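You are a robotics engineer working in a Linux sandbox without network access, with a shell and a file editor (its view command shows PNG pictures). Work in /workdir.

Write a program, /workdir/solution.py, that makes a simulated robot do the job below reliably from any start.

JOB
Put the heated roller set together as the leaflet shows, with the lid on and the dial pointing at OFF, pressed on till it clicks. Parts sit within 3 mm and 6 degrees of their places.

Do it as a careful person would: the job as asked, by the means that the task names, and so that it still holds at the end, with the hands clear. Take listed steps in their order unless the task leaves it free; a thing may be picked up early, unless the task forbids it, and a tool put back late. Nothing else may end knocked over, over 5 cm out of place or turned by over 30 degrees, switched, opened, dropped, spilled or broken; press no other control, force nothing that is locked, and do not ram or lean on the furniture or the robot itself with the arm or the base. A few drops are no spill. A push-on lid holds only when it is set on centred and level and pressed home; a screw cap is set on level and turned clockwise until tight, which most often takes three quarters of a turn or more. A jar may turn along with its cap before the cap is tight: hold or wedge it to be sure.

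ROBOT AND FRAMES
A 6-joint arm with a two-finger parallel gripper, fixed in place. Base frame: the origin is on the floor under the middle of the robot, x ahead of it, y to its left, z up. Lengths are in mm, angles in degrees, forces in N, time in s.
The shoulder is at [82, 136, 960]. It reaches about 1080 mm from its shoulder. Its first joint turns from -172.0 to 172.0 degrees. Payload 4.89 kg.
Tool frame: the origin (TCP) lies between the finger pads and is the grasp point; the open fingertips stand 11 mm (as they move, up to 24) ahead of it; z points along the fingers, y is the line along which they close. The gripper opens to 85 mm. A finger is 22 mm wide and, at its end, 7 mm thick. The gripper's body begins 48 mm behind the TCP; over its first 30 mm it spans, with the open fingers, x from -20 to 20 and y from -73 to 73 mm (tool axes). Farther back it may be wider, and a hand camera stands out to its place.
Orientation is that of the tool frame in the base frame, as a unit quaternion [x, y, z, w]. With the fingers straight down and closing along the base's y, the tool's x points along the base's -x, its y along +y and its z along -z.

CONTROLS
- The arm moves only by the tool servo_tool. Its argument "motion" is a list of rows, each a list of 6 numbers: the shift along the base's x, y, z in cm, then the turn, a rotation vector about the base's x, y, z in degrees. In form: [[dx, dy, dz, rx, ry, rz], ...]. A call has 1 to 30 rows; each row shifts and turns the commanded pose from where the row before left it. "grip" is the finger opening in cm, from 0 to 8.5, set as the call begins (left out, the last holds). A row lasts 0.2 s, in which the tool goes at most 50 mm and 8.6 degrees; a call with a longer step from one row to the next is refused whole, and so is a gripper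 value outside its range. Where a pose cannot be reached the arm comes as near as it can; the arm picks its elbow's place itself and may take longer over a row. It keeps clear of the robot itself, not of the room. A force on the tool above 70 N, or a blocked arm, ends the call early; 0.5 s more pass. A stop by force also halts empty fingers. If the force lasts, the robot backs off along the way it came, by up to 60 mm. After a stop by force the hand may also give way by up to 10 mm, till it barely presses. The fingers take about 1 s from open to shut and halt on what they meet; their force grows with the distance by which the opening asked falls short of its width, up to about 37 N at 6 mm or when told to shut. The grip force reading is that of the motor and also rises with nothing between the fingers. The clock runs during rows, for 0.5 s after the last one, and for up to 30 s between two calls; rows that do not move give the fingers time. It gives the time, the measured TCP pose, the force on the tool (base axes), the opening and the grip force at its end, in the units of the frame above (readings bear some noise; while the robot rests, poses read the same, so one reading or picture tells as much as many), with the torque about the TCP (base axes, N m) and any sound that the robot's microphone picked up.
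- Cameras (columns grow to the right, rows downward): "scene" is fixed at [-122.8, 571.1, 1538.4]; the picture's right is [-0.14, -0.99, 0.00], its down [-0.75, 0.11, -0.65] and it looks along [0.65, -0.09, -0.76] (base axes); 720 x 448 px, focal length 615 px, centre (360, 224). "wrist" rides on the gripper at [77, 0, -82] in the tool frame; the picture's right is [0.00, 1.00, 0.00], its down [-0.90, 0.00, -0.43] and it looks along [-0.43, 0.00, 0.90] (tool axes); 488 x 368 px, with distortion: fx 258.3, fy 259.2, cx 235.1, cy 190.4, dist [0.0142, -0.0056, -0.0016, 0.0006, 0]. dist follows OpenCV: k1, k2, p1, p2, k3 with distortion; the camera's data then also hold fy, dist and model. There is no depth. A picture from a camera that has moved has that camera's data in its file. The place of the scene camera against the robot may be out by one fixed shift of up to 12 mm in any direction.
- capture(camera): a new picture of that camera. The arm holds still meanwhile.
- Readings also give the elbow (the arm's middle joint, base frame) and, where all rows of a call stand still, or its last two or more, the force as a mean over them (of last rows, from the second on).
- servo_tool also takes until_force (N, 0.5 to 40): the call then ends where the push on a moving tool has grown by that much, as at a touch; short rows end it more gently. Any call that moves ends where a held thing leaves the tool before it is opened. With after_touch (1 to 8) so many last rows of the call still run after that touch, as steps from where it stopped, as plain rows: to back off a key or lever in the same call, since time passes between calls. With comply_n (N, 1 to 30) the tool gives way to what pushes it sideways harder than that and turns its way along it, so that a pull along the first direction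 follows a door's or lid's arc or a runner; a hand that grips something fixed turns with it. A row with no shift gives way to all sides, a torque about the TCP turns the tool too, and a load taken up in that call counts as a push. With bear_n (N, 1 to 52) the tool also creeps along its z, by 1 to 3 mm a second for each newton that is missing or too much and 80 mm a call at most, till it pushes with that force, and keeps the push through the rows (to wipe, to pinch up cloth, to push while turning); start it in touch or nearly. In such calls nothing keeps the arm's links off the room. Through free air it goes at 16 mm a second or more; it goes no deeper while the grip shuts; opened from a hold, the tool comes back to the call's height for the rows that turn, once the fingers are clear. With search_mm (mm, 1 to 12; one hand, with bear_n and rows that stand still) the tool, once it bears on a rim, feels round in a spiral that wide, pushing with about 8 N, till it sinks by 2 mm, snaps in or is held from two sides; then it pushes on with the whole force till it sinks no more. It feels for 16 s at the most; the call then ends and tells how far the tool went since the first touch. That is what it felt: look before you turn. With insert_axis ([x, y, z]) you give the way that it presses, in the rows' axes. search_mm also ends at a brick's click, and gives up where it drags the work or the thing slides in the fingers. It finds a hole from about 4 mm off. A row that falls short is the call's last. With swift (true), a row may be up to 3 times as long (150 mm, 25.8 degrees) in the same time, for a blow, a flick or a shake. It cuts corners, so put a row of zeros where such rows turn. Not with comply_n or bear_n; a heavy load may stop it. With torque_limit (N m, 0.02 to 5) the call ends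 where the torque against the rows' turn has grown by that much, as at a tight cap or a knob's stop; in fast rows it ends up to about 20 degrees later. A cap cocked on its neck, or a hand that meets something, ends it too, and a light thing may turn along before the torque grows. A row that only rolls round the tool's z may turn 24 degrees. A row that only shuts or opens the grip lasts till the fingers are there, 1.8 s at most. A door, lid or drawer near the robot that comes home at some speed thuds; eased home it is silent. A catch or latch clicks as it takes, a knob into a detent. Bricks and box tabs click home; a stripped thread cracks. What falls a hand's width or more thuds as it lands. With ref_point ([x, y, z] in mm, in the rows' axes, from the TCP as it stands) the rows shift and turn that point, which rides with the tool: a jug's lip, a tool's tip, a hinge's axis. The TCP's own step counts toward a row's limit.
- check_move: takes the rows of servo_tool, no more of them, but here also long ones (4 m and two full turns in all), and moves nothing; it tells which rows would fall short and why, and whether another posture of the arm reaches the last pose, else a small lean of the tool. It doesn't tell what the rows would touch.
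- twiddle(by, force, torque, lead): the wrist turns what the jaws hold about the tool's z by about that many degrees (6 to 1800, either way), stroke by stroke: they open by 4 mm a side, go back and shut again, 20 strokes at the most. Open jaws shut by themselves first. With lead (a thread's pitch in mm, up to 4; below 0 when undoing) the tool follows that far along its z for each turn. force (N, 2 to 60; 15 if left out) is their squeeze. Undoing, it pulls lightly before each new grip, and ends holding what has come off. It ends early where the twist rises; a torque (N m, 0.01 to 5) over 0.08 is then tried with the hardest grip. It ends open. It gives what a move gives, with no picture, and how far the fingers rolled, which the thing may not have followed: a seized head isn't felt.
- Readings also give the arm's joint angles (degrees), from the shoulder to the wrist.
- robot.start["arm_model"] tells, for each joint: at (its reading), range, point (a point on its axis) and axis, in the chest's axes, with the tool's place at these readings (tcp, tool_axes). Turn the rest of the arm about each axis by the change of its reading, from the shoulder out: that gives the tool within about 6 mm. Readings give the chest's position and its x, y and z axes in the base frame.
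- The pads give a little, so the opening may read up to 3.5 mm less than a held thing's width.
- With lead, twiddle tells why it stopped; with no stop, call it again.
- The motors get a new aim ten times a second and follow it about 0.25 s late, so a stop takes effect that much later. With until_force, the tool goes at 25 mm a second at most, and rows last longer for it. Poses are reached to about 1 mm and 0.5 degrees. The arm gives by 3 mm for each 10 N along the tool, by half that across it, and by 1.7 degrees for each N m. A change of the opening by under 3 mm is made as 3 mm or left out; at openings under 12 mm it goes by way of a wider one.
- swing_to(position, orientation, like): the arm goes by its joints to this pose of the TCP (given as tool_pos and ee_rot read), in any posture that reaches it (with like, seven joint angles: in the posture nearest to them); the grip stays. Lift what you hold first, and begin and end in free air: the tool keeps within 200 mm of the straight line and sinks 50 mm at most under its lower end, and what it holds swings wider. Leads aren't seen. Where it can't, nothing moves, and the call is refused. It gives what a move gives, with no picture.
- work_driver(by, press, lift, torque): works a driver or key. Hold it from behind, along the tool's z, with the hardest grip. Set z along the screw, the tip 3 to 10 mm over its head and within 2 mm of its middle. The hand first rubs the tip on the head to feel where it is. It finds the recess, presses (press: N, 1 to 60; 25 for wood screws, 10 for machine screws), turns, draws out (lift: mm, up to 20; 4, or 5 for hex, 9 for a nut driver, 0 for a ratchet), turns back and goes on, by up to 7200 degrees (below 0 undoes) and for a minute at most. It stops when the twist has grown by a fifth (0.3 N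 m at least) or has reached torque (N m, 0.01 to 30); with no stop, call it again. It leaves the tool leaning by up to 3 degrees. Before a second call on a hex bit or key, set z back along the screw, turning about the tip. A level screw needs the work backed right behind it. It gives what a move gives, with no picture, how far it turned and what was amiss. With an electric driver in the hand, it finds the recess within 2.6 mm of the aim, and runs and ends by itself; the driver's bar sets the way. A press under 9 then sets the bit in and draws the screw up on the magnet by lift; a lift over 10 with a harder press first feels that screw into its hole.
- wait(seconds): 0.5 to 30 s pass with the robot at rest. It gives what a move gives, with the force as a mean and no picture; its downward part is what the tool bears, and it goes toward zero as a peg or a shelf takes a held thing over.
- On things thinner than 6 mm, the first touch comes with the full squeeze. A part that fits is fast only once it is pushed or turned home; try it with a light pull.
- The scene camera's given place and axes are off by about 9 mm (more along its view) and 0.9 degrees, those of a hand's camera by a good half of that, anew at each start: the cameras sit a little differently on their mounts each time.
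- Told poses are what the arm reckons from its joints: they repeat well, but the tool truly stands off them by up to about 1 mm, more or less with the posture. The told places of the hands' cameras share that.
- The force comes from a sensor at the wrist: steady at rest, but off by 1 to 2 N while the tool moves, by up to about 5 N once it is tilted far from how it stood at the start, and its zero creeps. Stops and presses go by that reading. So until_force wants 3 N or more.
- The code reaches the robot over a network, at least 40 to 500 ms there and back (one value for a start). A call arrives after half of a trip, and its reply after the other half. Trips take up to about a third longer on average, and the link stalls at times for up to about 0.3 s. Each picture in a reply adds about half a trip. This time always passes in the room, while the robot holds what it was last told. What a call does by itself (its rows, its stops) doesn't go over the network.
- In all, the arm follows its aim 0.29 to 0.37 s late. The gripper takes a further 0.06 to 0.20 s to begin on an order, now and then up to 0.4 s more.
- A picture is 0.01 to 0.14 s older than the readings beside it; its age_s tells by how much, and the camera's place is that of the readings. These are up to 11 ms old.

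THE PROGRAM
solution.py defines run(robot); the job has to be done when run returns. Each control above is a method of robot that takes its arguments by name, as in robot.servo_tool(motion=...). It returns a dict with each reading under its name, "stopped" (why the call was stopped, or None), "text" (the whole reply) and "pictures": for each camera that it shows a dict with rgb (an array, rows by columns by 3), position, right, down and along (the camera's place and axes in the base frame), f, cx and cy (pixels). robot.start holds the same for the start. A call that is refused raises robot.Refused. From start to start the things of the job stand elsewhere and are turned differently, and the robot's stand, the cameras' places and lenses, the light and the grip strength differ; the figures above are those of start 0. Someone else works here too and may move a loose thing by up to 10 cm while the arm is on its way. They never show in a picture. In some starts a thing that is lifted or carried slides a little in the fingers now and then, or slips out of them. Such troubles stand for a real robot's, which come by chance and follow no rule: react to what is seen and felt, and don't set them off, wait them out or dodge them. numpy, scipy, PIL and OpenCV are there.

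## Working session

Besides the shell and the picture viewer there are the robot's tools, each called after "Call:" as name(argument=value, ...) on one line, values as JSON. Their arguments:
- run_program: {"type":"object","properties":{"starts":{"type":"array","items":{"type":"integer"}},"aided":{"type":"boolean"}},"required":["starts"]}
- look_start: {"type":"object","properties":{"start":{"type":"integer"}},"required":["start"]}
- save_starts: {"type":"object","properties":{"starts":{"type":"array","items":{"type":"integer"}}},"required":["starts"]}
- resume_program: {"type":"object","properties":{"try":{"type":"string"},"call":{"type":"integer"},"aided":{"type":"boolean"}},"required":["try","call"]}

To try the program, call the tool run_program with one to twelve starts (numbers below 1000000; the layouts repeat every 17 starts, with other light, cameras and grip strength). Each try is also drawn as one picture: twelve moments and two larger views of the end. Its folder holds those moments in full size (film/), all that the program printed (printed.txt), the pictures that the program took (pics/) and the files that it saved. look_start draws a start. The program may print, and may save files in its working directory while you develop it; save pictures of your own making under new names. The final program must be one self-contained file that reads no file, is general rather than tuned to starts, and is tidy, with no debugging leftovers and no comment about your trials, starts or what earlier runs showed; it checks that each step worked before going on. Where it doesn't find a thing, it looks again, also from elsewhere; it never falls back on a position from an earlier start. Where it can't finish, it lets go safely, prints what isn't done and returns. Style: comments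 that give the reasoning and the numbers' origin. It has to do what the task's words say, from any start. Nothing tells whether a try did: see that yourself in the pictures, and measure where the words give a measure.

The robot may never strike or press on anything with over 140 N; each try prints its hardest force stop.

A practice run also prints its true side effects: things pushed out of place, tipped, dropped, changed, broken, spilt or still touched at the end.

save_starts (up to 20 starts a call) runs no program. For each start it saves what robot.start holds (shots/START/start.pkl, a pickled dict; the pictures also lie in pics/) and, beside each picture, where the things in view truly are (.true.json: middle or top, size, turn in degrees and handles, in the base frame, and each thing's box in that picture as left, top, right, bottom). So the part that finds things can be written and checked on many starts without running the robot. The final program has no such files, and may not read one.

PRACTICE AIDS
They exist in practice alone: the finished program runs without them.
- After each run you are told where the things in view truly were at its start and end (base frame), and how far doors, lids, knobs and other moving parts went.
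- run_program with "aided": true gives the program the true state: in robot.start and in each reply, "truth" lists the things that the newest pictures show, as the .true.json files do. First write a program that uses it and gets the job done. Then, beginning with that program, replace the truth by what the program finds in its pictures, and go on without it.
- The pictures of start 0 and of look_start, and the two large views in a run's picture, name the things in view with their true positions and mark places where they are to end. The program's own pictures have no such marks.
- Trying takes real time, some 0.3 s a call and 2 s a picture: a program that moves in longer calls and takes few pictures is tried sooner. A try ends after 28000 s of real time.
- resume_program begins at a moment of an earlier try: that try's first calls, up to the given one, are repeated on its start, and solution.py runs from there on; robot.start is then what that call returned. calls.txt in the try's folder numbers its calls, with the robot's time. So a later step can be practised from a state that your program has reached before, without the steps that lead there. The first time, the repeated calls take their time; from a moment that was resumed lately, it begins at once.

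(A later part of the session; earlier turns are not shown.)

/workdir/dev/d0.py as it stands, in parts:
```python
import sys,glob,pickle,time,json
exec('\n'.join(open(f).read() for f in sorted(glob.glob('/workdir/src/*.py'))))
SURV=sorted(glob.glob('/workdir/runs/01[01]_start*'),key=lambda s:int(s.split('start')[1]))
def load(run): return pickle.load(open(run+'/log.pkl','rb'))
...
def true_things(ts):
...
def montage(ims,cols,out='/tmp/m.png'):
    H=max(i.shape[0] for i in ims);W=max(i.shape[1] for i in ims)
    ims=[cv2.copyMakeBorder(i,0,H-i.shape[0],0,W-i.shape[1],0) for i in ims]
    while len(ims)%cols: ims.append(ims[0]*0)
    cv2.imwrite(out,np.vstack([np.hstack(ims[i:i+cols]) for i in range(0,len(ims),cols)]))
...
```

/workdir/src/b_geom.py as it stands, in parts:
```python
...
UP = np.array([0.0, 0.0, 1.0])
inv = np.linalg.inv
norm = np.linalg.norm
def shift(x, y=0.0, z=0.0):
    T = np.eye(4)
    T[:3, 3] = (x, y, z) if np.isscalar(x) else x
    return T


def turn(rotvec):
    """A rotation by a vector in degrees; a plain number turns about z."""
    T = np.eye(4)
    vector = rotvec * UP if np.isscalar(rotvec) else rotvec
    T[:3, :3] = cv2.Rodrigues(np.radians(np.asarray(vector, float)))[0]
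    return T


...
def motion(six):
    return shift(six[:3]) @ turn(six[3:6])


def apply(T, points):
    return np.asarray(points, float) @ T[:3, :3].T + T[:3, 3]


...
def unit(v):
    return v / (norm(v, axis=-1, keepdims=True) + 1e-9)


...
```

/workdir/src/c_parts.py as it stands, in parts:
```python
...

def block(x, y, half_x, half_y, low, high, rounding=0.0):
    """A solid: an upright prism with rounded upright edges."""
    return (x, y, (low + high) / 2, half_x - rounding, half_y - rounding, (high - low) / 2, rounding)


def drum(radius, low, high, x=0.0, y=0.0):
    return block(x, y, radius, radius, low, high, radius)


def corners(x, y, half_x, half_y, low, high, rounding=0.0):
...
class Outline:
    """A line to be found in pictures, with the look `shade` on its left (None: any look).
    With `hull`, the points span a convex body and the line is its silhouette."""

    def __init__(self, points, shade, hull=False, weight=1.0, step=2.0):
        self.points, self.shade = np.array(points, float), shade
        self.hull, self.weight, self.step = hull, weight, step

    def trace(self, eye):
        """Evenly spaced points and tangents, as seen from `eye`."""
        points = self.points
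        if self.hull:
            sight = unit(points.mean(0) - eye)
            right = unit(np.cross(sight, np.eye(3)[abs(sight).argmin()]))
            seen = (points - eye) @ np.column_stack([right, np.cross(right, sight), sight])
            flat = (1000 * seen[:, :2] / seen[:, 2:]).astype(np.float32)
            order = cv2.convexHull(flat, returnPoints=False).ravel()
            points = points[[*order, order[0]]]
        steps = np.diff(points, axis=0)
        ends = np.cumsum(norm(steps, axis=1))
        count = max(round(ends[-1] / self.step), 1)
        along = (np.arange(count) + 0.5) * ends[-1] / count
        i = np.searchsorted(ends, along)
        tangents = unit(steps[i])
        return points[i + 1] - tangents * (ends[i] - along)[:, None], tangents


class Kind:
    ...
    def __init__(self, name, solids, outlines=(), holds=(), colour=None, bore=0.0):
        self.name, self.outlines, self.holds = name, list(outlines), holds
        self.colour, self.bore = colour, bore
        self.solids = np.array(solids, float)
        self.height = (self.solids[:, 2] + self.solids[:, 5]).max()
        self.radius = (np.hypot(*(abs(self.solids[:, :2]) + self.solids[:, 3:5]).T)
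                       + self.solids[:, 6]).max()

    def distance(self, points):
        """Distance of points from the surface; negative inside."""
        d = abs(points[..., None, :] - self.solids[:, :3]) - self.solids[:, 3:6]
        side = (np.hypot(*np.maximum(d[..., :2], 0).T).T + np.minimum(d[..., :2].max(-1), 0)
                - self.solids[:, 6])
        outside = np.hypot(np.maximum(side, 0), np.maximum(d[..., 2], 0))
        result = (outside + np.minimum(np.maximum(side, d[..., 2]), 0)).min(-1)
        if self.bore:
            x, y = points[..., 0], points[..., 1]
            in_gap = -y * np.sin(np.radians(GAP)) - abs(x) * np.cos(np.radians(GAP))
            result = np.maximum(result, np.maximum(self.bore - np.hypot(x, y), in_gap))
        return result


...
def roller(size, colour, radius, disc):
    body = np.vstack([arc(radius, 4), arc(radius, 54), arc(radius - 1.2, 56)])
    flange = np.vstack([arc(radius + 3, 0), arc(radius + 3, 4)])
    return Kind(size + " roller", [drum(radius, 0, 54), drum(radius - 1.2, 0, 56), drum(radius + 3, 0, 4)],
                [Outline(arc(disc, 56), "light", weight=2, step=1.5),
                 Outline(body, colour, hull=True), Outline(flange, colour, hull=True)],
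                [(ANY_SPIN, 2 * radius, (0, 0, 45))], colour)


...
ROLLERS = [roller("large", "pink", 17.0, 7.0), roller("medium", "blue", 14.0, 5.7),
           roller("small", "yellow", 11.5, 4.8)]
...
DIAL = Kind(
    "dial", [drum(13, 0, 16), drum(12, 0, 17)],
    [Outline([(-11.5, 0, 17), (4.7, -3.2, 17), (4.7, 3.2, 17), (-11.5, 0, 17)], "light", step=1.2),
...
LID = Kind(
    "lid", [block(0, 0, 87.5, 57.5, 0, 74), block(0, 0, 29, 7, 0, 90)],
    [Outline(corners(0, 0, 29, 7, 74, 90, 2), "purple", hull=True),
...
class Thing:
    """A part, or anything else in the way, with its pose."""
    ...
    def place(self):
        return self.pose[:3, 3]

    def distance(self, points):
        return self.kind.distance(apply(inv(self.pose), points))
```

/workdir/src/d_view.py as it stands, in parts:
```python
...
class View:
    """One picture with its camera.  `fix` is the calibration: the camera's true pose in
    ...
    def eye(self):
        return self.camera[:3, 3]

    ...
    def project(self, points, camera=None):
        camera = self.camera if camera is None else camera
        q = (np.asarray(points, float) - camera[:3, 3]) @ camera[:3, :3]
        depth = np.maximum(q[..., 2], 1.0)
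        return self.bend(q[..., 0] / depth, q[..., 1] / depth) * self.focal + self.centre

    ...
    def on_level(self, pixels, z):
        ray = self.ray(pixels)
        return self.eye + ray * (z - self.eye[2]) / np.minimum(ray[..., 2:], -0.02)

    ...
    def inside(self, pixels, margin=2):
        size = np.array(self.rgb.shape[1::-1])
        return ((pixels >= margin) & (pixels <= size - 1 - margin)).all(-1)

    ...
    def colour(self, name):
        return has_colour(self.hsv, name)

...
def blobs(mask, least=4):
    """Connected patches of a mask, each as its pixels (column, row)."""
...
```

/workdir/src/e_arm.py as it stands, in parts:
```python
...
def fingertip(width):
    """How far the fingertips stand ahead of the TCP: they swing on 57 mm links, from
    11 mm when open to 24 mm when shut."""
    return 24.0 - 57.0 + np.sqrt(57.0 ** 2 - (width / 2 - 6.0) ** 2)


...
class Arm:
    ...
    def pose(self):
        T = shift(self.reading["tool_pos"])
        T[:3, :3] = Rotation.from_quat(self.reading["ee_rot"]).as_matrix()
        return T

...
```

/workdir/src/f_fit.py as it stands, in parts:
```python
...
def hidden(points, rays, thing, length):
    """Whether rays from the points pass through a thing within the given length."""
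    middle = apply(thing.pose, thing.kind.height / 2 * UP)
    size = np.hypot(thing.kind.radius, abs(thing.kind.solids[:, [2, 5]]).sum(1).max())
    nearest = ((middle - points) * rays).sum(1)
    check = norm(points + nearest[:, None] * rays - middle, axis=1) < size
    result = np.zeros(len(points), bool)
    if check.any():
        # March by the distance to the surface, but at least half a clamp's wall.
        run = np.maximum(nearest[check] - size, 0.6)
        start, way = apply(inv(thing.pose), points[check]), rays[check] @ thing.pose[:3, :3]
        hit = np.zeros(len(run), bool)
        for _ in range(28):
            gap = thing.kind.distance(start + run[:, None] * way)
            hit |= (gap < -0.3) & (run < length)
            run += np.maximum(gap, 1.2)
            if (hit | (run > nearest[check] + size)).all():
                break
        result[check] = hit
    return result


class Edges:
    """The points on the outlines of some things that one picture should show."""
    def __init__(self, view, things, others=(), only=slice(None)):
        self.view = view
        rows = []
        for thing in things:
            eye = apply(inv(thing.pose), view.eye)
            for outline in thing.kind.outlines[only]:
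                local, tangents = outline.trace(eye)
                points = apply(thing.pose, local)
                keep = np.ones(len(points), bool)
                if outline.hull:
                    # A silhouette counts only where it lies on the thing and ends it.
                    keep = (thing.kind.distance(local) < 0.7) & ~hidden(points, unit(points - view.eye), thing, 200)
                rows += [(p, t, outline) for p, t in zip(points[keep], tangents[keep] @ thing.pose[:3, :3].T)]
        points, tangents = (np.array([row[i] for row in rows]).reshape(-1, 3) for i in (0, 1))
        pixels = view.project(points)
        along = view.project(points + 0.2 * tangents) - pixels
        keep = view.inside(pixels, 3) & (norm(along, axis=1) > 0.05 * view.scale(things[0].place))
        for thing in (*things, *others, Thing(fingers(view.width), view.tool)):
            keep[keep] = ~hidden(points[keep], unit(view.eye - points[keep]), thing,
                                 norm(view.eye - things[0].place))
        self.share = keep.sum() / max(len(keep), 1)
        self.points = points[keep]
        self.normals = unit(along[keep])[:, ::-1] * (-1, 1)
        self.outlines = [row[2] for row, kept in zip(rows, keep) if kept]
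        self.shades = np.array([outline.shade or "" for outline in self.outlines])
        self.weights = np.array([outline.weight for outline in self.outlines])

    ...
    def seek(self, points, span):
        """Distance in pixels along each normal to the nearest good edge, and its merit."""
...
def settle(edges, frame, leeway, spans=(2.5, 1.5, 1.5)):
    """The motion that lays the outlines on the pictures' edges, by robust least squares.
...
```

View /tmp/m.png

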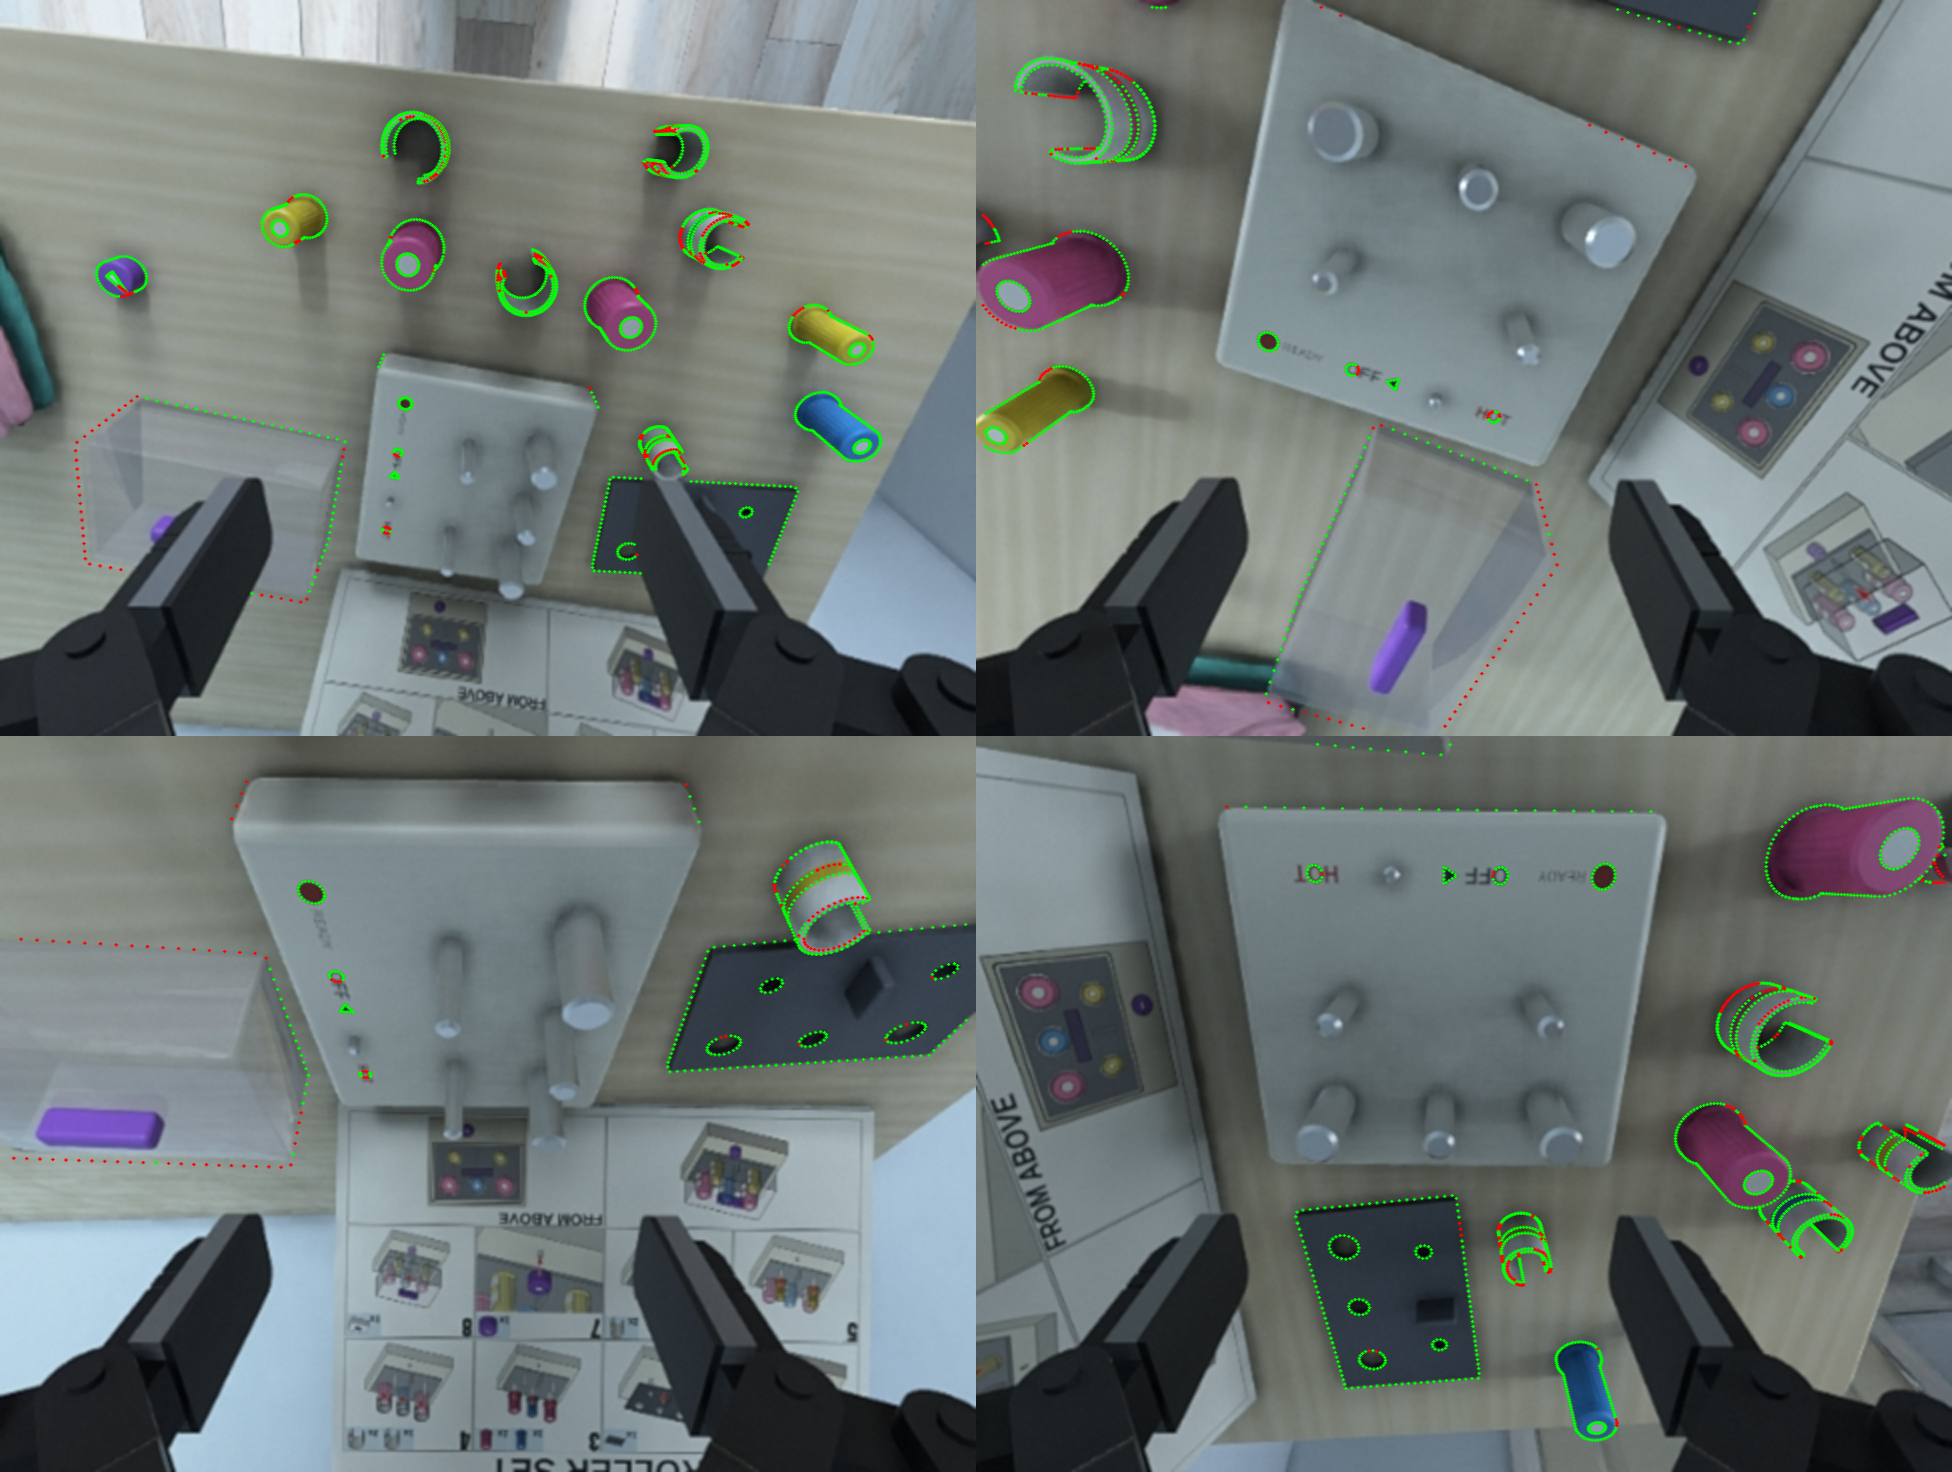

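```bash
cd /workdir; python - <<'E'
s=open('src/c_parts.py').read()
s=s.replace('''def block(x, y, half_x, half_y, low, high, rounding=0.0):
    """A solid: an upright prism with rounded upright edges."""
    return (x, y, (low + high) / 2, half_x - rounding, half_y - rounding, (high - low) / 2, rounding)


def drum(radius, low, high, x=0.0, y=0.0):
    return block(x, y, radius, radius, low, high, radius)
''','''def block(x, y, half_x, half_y, low, high, rounding=0.0):
    """A solid as middle, half sizes of its core, radius about z, and rounding of all edges."""
    core = np.array([half_x, half_y, (high - low) / 2]) - rounding
    return (x, y, (low + high) / 2, *core, 0.0, rounding)


def drum(radius, low, high, x=0.0, y=0.0, rounding=0.0):
    return (x, y, (low + high) / 2, 0, 0, (high - low) / 2 - rounding, radius - rounding, rounding)
''')
s=s.replace('''    With `hull`, the points span a convex body and the line is its silhouette."""

    def __init__(self, points, shade, hull=False, weight=1.0, step=2.0):
        self.points, self.shade = np.array(points, float), shade
        self.hull, self.weight, self.step = hull, weight, step''','''    With `hull`, the points span a convex body and the line is its silhouette; a `joined`
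    one does not show in front of the rest of its part."""

    def __init__(self, points, shade, hull=False, joined=False, weight=1.0, step=2.0):
        self.points, self.shade = np.array(points, float), shade
        self.hull, self.joined, self.weight, self.step = hull, joined, weight, step''')
s=s.replace('''        self.height = (self.solids[:, 2] + self.solids[:, 5]).max()
        self.radius = (np.hypot(*(abs(self.solids[:, :2]) + self.solids[:, 3:5]).T)
                       + self.solids[:, 6]).max()
''','''        half = self.solids[:, 3:6] + self.solids[:, 7:] + self.solids[:, 6:7] * (1, 1, 0)
        low, high = (self.solids[:, :3] - half).min(0), (self.solids[:, :3] + half).max(0)
        self.middle, self.half = (low + high) / 2, (high - low) / 2
        self.radius, self.height = self.half[0], high[2]
''')
s=s.replace("result = (outside + np.minimum(np.maximum(side, d[..., 2]), 0)).min(-1)","result = (outside + np.minimum(np.maximum(side, d[..., 2]), 0) - self.solids[:, 7]).min(-1)")
s=s.replace("[drum(radius, 0, 54), drum(radius - 1.2, 0, 56), drum(radius + 3, 0, 4)]","[drum(radius, 0, 56, rounding=2), drum(radius + 3, 0, 4)]")
s=s.replace("Outline(body, colour, hull=True), Outline(flange, colour, hull=True)]","Outline(body, colour, hull=True, joined=True),\n                 Outline(flange, colour, hull=True, joined=True)]")
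s=s.replace("[drum(13, 0, 16), drum(12, 0, 17)]","[drum(13, 0, 17, rounding=1.5)]").replace("block(0, 0, 29, 7, 0, 90)]","block(0, 0, 29, 7, 0, 90, 2)]")
open('src/c_parts.py','w').write(s)
s=open('src/f_fit.py').read()
s=s.replace('''    middle = apply(thing.pose, thing.kind.height / 2 * UP)
    size = np.hypot(thing.kind.radius, abs(thing.kind.solids[:, [2, 5]]).sum(1).max())
''','''    middle, size = apply(thing.pose, thing.kind.middle), norm(thing.kind.half)
''')
s=s.replace('''                keep = np.ones(len(points), bool)
                if outline.hull:
                    # A silhouette counts only where it lies on the thing and ends it.
                    keep = (thing.kind.distance(local) < 0.7) & ~hidden(points, unit(points - view.eye), thing, 200)
''','''                keep = thing.kind.distance(local) < 0.7  # a hull also spans a clamp's gap
                if outline.joined:
                    keep &= ~hidden(points, unit(points - view.eye), thing, 200)
''')
open('src/f_fit.py','w').write(s)
E
cat > src/g_find.py <<'E'
# ---------------------------------------------------------------- finding things

def calibrate(views, table):
    """The camera's true place on its mount, and the table's height.  The white discs on the
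    rollers are seen from several sides; only with the right mount do their rays meet."""
    sightings, places = [], []
    for view, kind in itertools.product(views, ROLLERS):
        body = view.colour(kind.colour)
        for pixels in blobs(ndimage.binary_fill_holes(body) & ~body, 8):
            thing = Thing(kind, shift(view.on_level(pixels.mean(0), table + kind.height) - kind.height * UP))
            move, found, _ = settle([Edges(view, [thing], only=slice(1))], thing.pose, (3, 3, 0, 0, 0, 0))
            thing.pose = move @ thing.pose
            if found < 0.7 or settle([Edges(view, [thing])], thing.pose, (0.3, 0.3, 0, 3, 3, 0))[1] < 0.6:
                continue
            top = thing.place + kind.height * UP
            # Told places err by up to 15 mm; rollers stand 60 mm and more apart.
            same = [i for i, place in enumerate(places) if norm(place - top) < 35]
            if not same:
                places.append(top)
            sightings.append((view, same[0] if same else len(places) - 1, view.project(top)))

    def errors(x):
        tops = np.column_stack([x[7:].reshape(-1, 2), np.full(len(places), x[6] + ROLLERS[0].height)])
        seen = [view.project(tops[i], view.told @ motion(x[:6])) - pixel for view, i, pixel in sightings]
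        # The mount is out by some 5 mm and half a degree; a disc is found to 0.4 pixels.
        return np.concatenate([np.ravel(seen) / 0.4, x[:3] / 5, x[3:6] / 0.5, [(x[6] - table) / 30]])

    if len(sightings) - len(places) < 6:
        return None
    start = np.concatenate([np.zeros(6), [table], np.ravel([place[:2] for place in places])])
    r = least_squares(errors, start, loss="soft_l1")
    return r, len(sightings), len(places)
E
cat > /tmp/t.py <<'E'
exec(open('/workdir/dev/d0.py').read())
out={}
for run in SURV:
  D=load(run)
  vs=[View(l['pic'],np.eye(4),l['tool'],l['width']) for l in D['log']]
  for sub in (vs,vs[:7]):
    t=time.time()
    r,n,m=calibrate(sub,740)
    th=[x for x in true_things(D['start']['truth']) if x.kind in ROLLERS]
    P=r.x[7:].reshape(-1,2); e=np.array([P[norm(P-x.place[:2],axis=1).argmin()]-x.place[:2] for x in th])
    sd=np.sqrt(np.diag(inv(r.jac.T@r.jac)))
    print(run[-7:],n,m,r.x[:7],'sd',sd[[0,1,2,6]],'rms %.2f'%(np.sqrt(np.mean(r.fun[:-7]**2))*.4),e.mean(0),abs(e).max().round(1),'%.1fs'%(time.time()-t))
    if sub is vs: out[run]=r.x[:7]
pickle.dump(out,open('/tmp/fix.pkl','wb'))
E
python /tmp/t.py
```

```text
_start0 16 5 [  4.38   0.78  -1.69   0.44  -0.14  -0.29 739.22] sd [0.89 1.42 2.59 2.95] rms 0.10 [-0.07 -0.21] 0.3 0.7s
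_start0 12 5 [  4.13  -0.73  -0.24   0.32  -0.16  -0.24 737.29] sd [1.7  2.92 3.48 4.3 ] rms 0.07 [ 0.24 -0.24] 0.4 0.2s
_start1 19 5 [  2.59   4.57  -3.1   -0.23   0.01  -0.53 740.65] sd [0.63 1.01 2.1  2.37] rms 0.13 [-0.13  0.58] 0.9 0.7s
_start1 14 5 [  1.94   4.62  -1.77  -0.16   0.    -0.45 739.06] sd [1.28 2.33 3.18 4.  ] rms 0.07 [0.47 0.46] 0.9 0.3s
_start2 15 5 [  2.78  -4.36  -3.33   0.47  -0.02  -0.24 741.45] sd [0.71 1.44 0.62 0.9 ] rms 0.09 [-0.19  1.34] 1.7 0.6s
_start2 12 5 [  1.98  -5.77  -2.09   0.37  -0.11  -0.08 739.91] sd [1.23 3.34 5.31 5.91] rms 0.06 [0.05 0.49] 1.1 0.3s
_start3 14 5 [  0.11  -1.64  -0.71  -0.43  -0.29  -0.1  733.46] sd [0.87 2.46 4.58 5.07] rms 0.08 [0.14 0.04] 0.4 0.6s
_start3 12 5 [ -0.12  -0.8   -0.57  -0.39  -0.22  -0.09 732.96] sd [1.49 2.86 4.57 5.08] rms 0.06 [ 0.53 -0.54] 1.1 0.3s
_start4 13 5 [ -0.41  11.29   2.65  -0.06  -0.25  -0.24 755.18] sd [1.38 3.58 5.84 6.47] rms 0.07 [0.46 0.01] 1.0 0.5s
_start4 12 5 [ -1.95  10.54   2.69  -0.17  -0.22  -0.06 755.11] sd [2.88 4.09 5.86 6.52] rms 0.07 [ 1.41 -0.37] 2.1 0.3s
_start5 15 5 [  2.8    2.76   1.34   0.03  -0.4    0.15 740.54] sd [0.91 2.6  4.8  5.34] rms 0.12 [0.5  0.44] 1.0 0.6s
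_start5 14 5 [  3.65   3.18   1.44   0.07  -0.43   0.07 740.25] sd [1.75 2.75 4.87 5.44] rms 0.11 [0.12 0.79] 1.1 0.3s
_start6 14 5 [  3.15  -2.65  -1.24  -0.56   0.14   0.39 743.4 ] sd [0.99 2.47 4.75 5.23] rms 0.08 [-0.64 -0.74] 1.0 0.6s
_start6 11 5 [  2.12  -0.51  -0.33  -0.25   0.19   0.48 742.42] sd [2.23 3.01 4.57 5.11] rms 0.07 [ 0.16 -0.47] 0.7 0.3s
_start7 15 5 [  0.09   3.51  -5.8   -0.45  -0.05   0.16 739.97] sd [1.09 1.17 1.86 1.83] rms 0.12 [ 0.33 -0.01] 0.6 0.7s
_start7 12 5 [  0.68   3.29  -5.42  -0.45  -0.14   0.14 739.15] sd [1.96 2.89 3.4  4.05] rms 0.09 [0.35 0.07] 0.7 0.3s
_start8 17 5 [ -3.34  -1.96   3.23  -0.28   0.01  -0.82 741.84] sd [0.93 1.14 2.3  2.47] rms 0.12 [-0.04 -0.08] 0.5 0.7s
_start8 13 5 [ -3.21  -0.39   1.75  -0.13   0.01  -0.84 743.64] sd [2.1  2.28 3.37 4.32] rms 0.09 [-0.22 -0.21] 0.7 0.3s
_start9 14 4 [  4.16   1.41   0.28   0.07  -0.31   0.01 739.52] sd [0.86 1.7  2.1  2.42] rms 0.08 [20.24  1.73] 98.3 0.6s
_start9 12 4 [  3.66   1.39  -0.21   0.09  -0.27   0.04 740.36] sd [1.89 2.03 2.74 3.38] rms 0.09 [20.17  1.28] 98.4 0.2s
start10 16 4 [  3.24   5.56  -0.31  -0.23   0.51  -0.14 740.78] sd [0.74 1.08 2.39 2.57] rms 0.09 [24.3  10.36] 119.6 0.7s
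start10 12 4 [  3.4    5.24   1.45  -0.19   0.52  -0.16 738.81] sd [1.24 2.92 4.99 5.55] rms 0.07 [24.3  10.69] 119.4 0.3s
start11 17 5 [  4.11  -1.48  -2.73   0.31   0.72   0.11 739.53] sd [0.63 1.25 2.18 2.51] rms 0.08 [0.69 0.25] 0.9 0.7s
start11 13 5 [  4.64  -1.26  -1.02   0.32   0.67   0.07 737.16] sd [1.4  2.2  3.22 4.09] rms 0.05 [1.12 1.22] 2.0 0.3s
start13 16 5 [ -1.74   3.4   -4.21  -0.17  -0.24  -0.25 740.23] sd [0.72 1.17 0.49 0.56] rms 0.12 [0.81 0.16] 1.1 0.7s
start13 12 5 [ -1.     3.39  -1.97  -0.12  -0.31  -0.28 737.34] sd [1.84 2.5  3.86 4.64] rms 0.07 [1.09 0.92] 1.9 0.3s
start16 13 5 [ -4.84  -3.68   2.58  -0.1    0.62   0.47 740.2 ] sd [0.94 2.37 1.37 1.62] rms 0.06 [ 0.23 -0.19] 0.7 0.5s
start16 12 5 [ -4.07  -2.68   1.26   0.03   0.61   0.38 742.08] sd [1.54 2.57 2.06 2.73] rms 0.07 [-0.43 -0.5 ] 1.1 0.3s
```

```bash
cd /workdir; cat > /tmp/t.py <<'E'
exec(open('/workdir/dev/d0.py').read().replace("sorted(glob.glob('/workdir/src/*.py'))))","sorted(glob.glob('/workdir/src/*.py'))).replace('- table) / 30','- table) / 0.1').replace('x[:3] / 5','x[:3] / 9'))"))
out={};ims=[]
for run in SURV:
    D=load(run)
    vs=[View(l['pic'],np.eye(4),l['tool'],l['width']) for l in D['log']]
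    r,n,m=calibrate(vs,740); out[run]=r.x[:7]; print(run[-7:],r.x[:7])
    v=View(dict(D['log'][1]['pic'],rgb=np.mean([v.rgb for v in vs],0)),motion(r.x[:6]),vs[1].tool,vs[1].width)
    sc=4
    im=cv2.resize(np.clip(v.rgb*1.6,0,255).astype(np.uint8)[:,:,::-1],None,fx=sc,fy=sc,interpolation=cv2.INTER_CUBIC)
    tip=fingertip(85);h=42.5
    for s in (-1,1):
        for p in [(11,h,tip),(-11,h,tip),(11,h+6.5,tip),(11,h,tip-37.5),(11,h+6.5,tip-37.5),(-11,h,tip-37.5)]:
            q=(v.project(apply(v.tool,np.array(p)*(1,s,1)))+.5)*sc-.5
            cv2.circle(im,(int(q[0]),int(q[1])),2,(0,0,255),-1)
    ims.append(im[200*sc:])
pickle.dump(out,open('/tmp/fix.pkl','wb'))
montage([ims[0],ims[4],ims[7]],1)
E
python /tmp/t.py
```

```text
_start0 [  4.5    1.12  -2.39   0.44  -0.15  -0.3  740.  ]
_start1 [  2.56   4.34  -2.53  -0.22   0.02  -0.53 740.  ]
_start2 [  2.97  -6.31  -2.53   0.28  -0.04  -0.24 740.02]
_start3 [  0.13   1.07  -6.62  -0.45  -0.29  -0.1  740.  ]
_start4 [ -0.6    5.38  16.57   0.05  -0.24  -0.22 740.  ]
_start5 [  2.85   2.66   1.83   0.05  -0.4    0.14 740.  ]
_start6 [  3.24  -4.21   1.82  -0.58   0.12   0.39 740.  ]
_start7 [  0.09   3.6   -5.84  -0.44  -0.05   0.15 740.  ]
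_start8 [ -3.68  -2.52   4.93  -0.24   0.05  -0.8  740.  ]
_start9 [  4.25   1.71  -0.13   0.08  -0.32  -0.   740.  ]
start10 [  3.26   5.37   0.41  -0.21   0.51  -0.14 740.  ]
start11 [  4.18  -1.28  -3.14   0.31   0.71   0.1  740.  ]
start13 [ -1.72   3.1   -4.06  -0.2   -0.25  -0.25 740.01]
start16 [ -4.86  -4.1    2.73  -0.14   0.61   0.47 740.  ]
```

View /tmp/m.png

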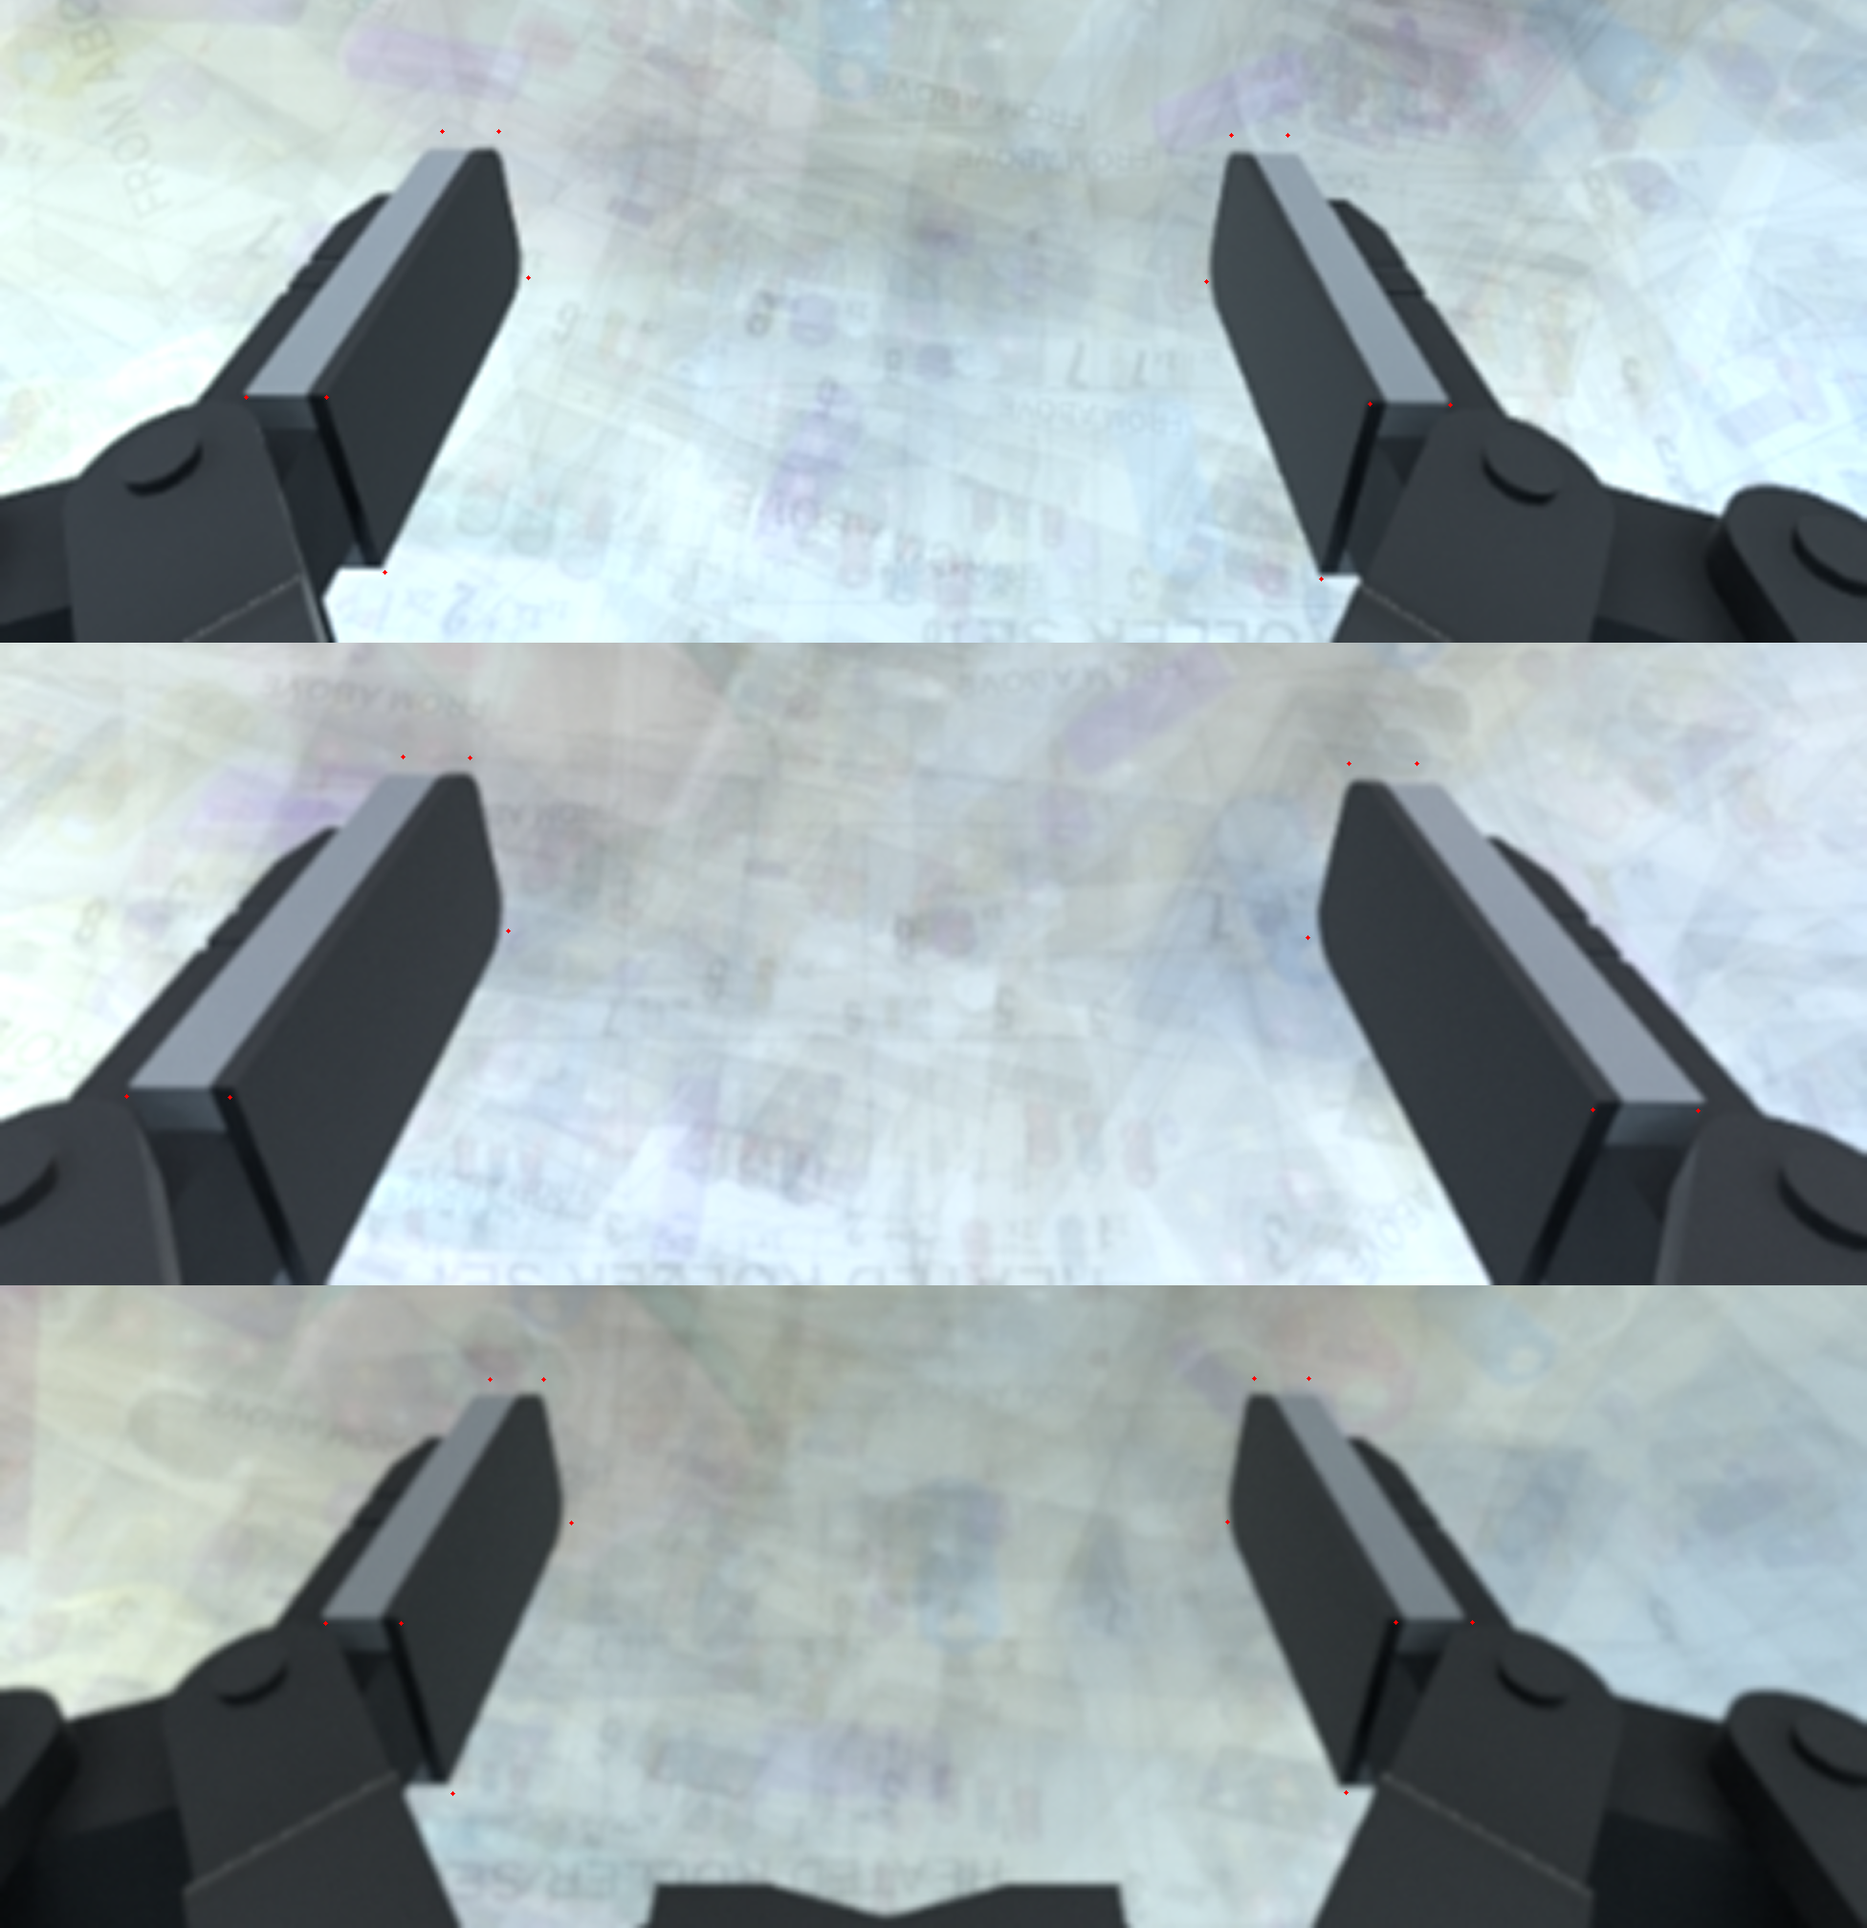

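```bash
cd /workdir; cat > /tmp/t.py <<'E'
exec(open('/workdir/dev/d0.py').read())
F=pickle.load(open('/tmp/fix.pkl','rb'))
data=[]
for run in SURV:
    D=load(run); L=D['log']
    vs=[View(l['pic'],np.eye(4),l['tool'],l['width']) for l in L]
    Ms=np.array([inv(v.tool)@v.told for v in vs]); mount=shift(Ms[:,:3,3].mean(0))@turn(Rotation.from_matrix(Ms[:,:3,:3]).mean().as_rotvec(degrees=True))
    v=View(dict(L[1]['pic'],rgb=np.mean([v.rgb for v in vs[:7]],0)),motion(F[run][:6]),None,85); v.tool=v.told@inv(mount)
    data.append(v)
print(mount[:3,3])
def model(p):
    h=42.5;tip=fingertip(85)
    lines=[[(-11+p[0],h,tip-35),(-11+p[0],h,tip-12)],[(-5,h+p[1],tip),(6,h+p[1],tip)],[(9+p[2],h+1,tip),(9+p[2],h+6,tip)],
           [(11,h+6.5+p[3],tip-12),(11,h+6.5+p[3],tip-35)],[(11,h+1.3+p[4],tip-35),(11,h+1.3+p[4],tip-12)],[(11,h+5.5,tip-37.5+p[5]),(11,h+2,tip-37.5+p[5])]]
    return [np.array(l)*(1,s,1) for s in(-1,1) for l in lines]
class E2(Edges):
    def __init__(s,view,lines,pose):
        s.view=view; P=[];T=[];I=[]
        for i,l in enumerate(lines):
            p,t=Outline(l,None,step=1).trace(None); P+=list(p);T+=list(t);I+=[i]*len(p)
        P=apply(pose,P);T=np.array(T)@pose[:3,:3].T; px=view.project(P); k=view.inside(px,3)
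        s.points=P[k]; s.normals=unit(view.project(P+.2*T)-px)[k][:,::-1]*(-1,1); s.shades=np.array(['']*k.sum()); s.weights=np.ones(k.sum()); s.I=np.array(I)[k]
p=np.zeros(6)
for it in range(5):
    X=[];R=[];Q=[]
    for v in data:
        e=E2(v,model(p),v.tool); M,f,u=settle([e],v.tool,(2,2,2,0,0,0)); X.append((inv(v.tool)@M@v.tool)[:3,3]); Q.append(f)
        # residual at the calibrated pose, per parameter
        r=[]
        for k in range(6):
            q=p.copy();q[k]+=.1; e2=E2(v,model(q),v.tool); m=e.I%6==k
            if len(e2.points)!=len(e.points): r.append(np.nan); continue
            o,w=e.seek(apply(M,e.points),2.0); d=((v.project(e2.points)-v.project(e.points))*e.normals).sum(1)/.1
            o0=o+((v.project(apply(M,e.points))-v.project(e.points))*e.normals).sum(1)*(it<3)
            r.append((w*o0*d)[m].sum()/(w*d*d+1e-9)[m].sum())
        R.append(r)
    p+=np.nanmedian(R,0); X=np.array(X); print(p,np.nanstd(R,0),X.mean(0),X.std(0),np.min(Q))
print(X.T)
E
python /tmp/t.py
```

```text
[ 77.28   0.29 -82.19]
[ 0.56  0.01 -0.53  0.29  0.26  0.28] [0.32 0.12 0.4  0.24 0.21 0.43] [ 0.45  0.1  -0.02] [0.32 0.33 0.26] 0.9359018570697147
[ 0.56  0.01 -0.58  0.29  0.26  0.28] [0.32 0.13 0.4  0.24 0.21 0.43] [0.04 0.09 0.07] [0.31 0.34 0.27] 0.9831460674157303
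[ 0.55  0.01 -0.58  0.29  0.26  0.28] [0.32 0.13 0.41 0.24 0.21 0.43] [0.04 0.09 0.07] [0.31 0.34 0.27] 0.9831460674157303
[ 0.55  0.08 -0.54  0.29  0.25  0.33] [0.08 0.02 0.1  0.02 0.05 0.04] [0.04 0.09 0.07] [0.31 0.34 0.27] 0.9831460674157303
[ 0.54  0.08 -0.55  0.29  0.25  0.32] [0.08 0.02 0.1  0.02 0.05 0.03] [0.04 0.09 0.08] [0.31 0.34 0.27] 0.9831460674157303
[[ 0.02  0.01  0.57 -0.28  0.33 -0.23  0.29 -0.01 -0.02 -0.48 -0.32 -0.06  0.61  0.12]
 [ 0.06 -0.05  0.84  0.3   0.16  0.19  0.29 -0.67 -0.06 -0.35  0.23  0.23 -0.14  0.25]
 [-0.12  0.49  0.21  0.14 -0.26  0.15  0.37  0.01 -0.48  0.16  0.01 -0.22  0.51  0.14]]
```

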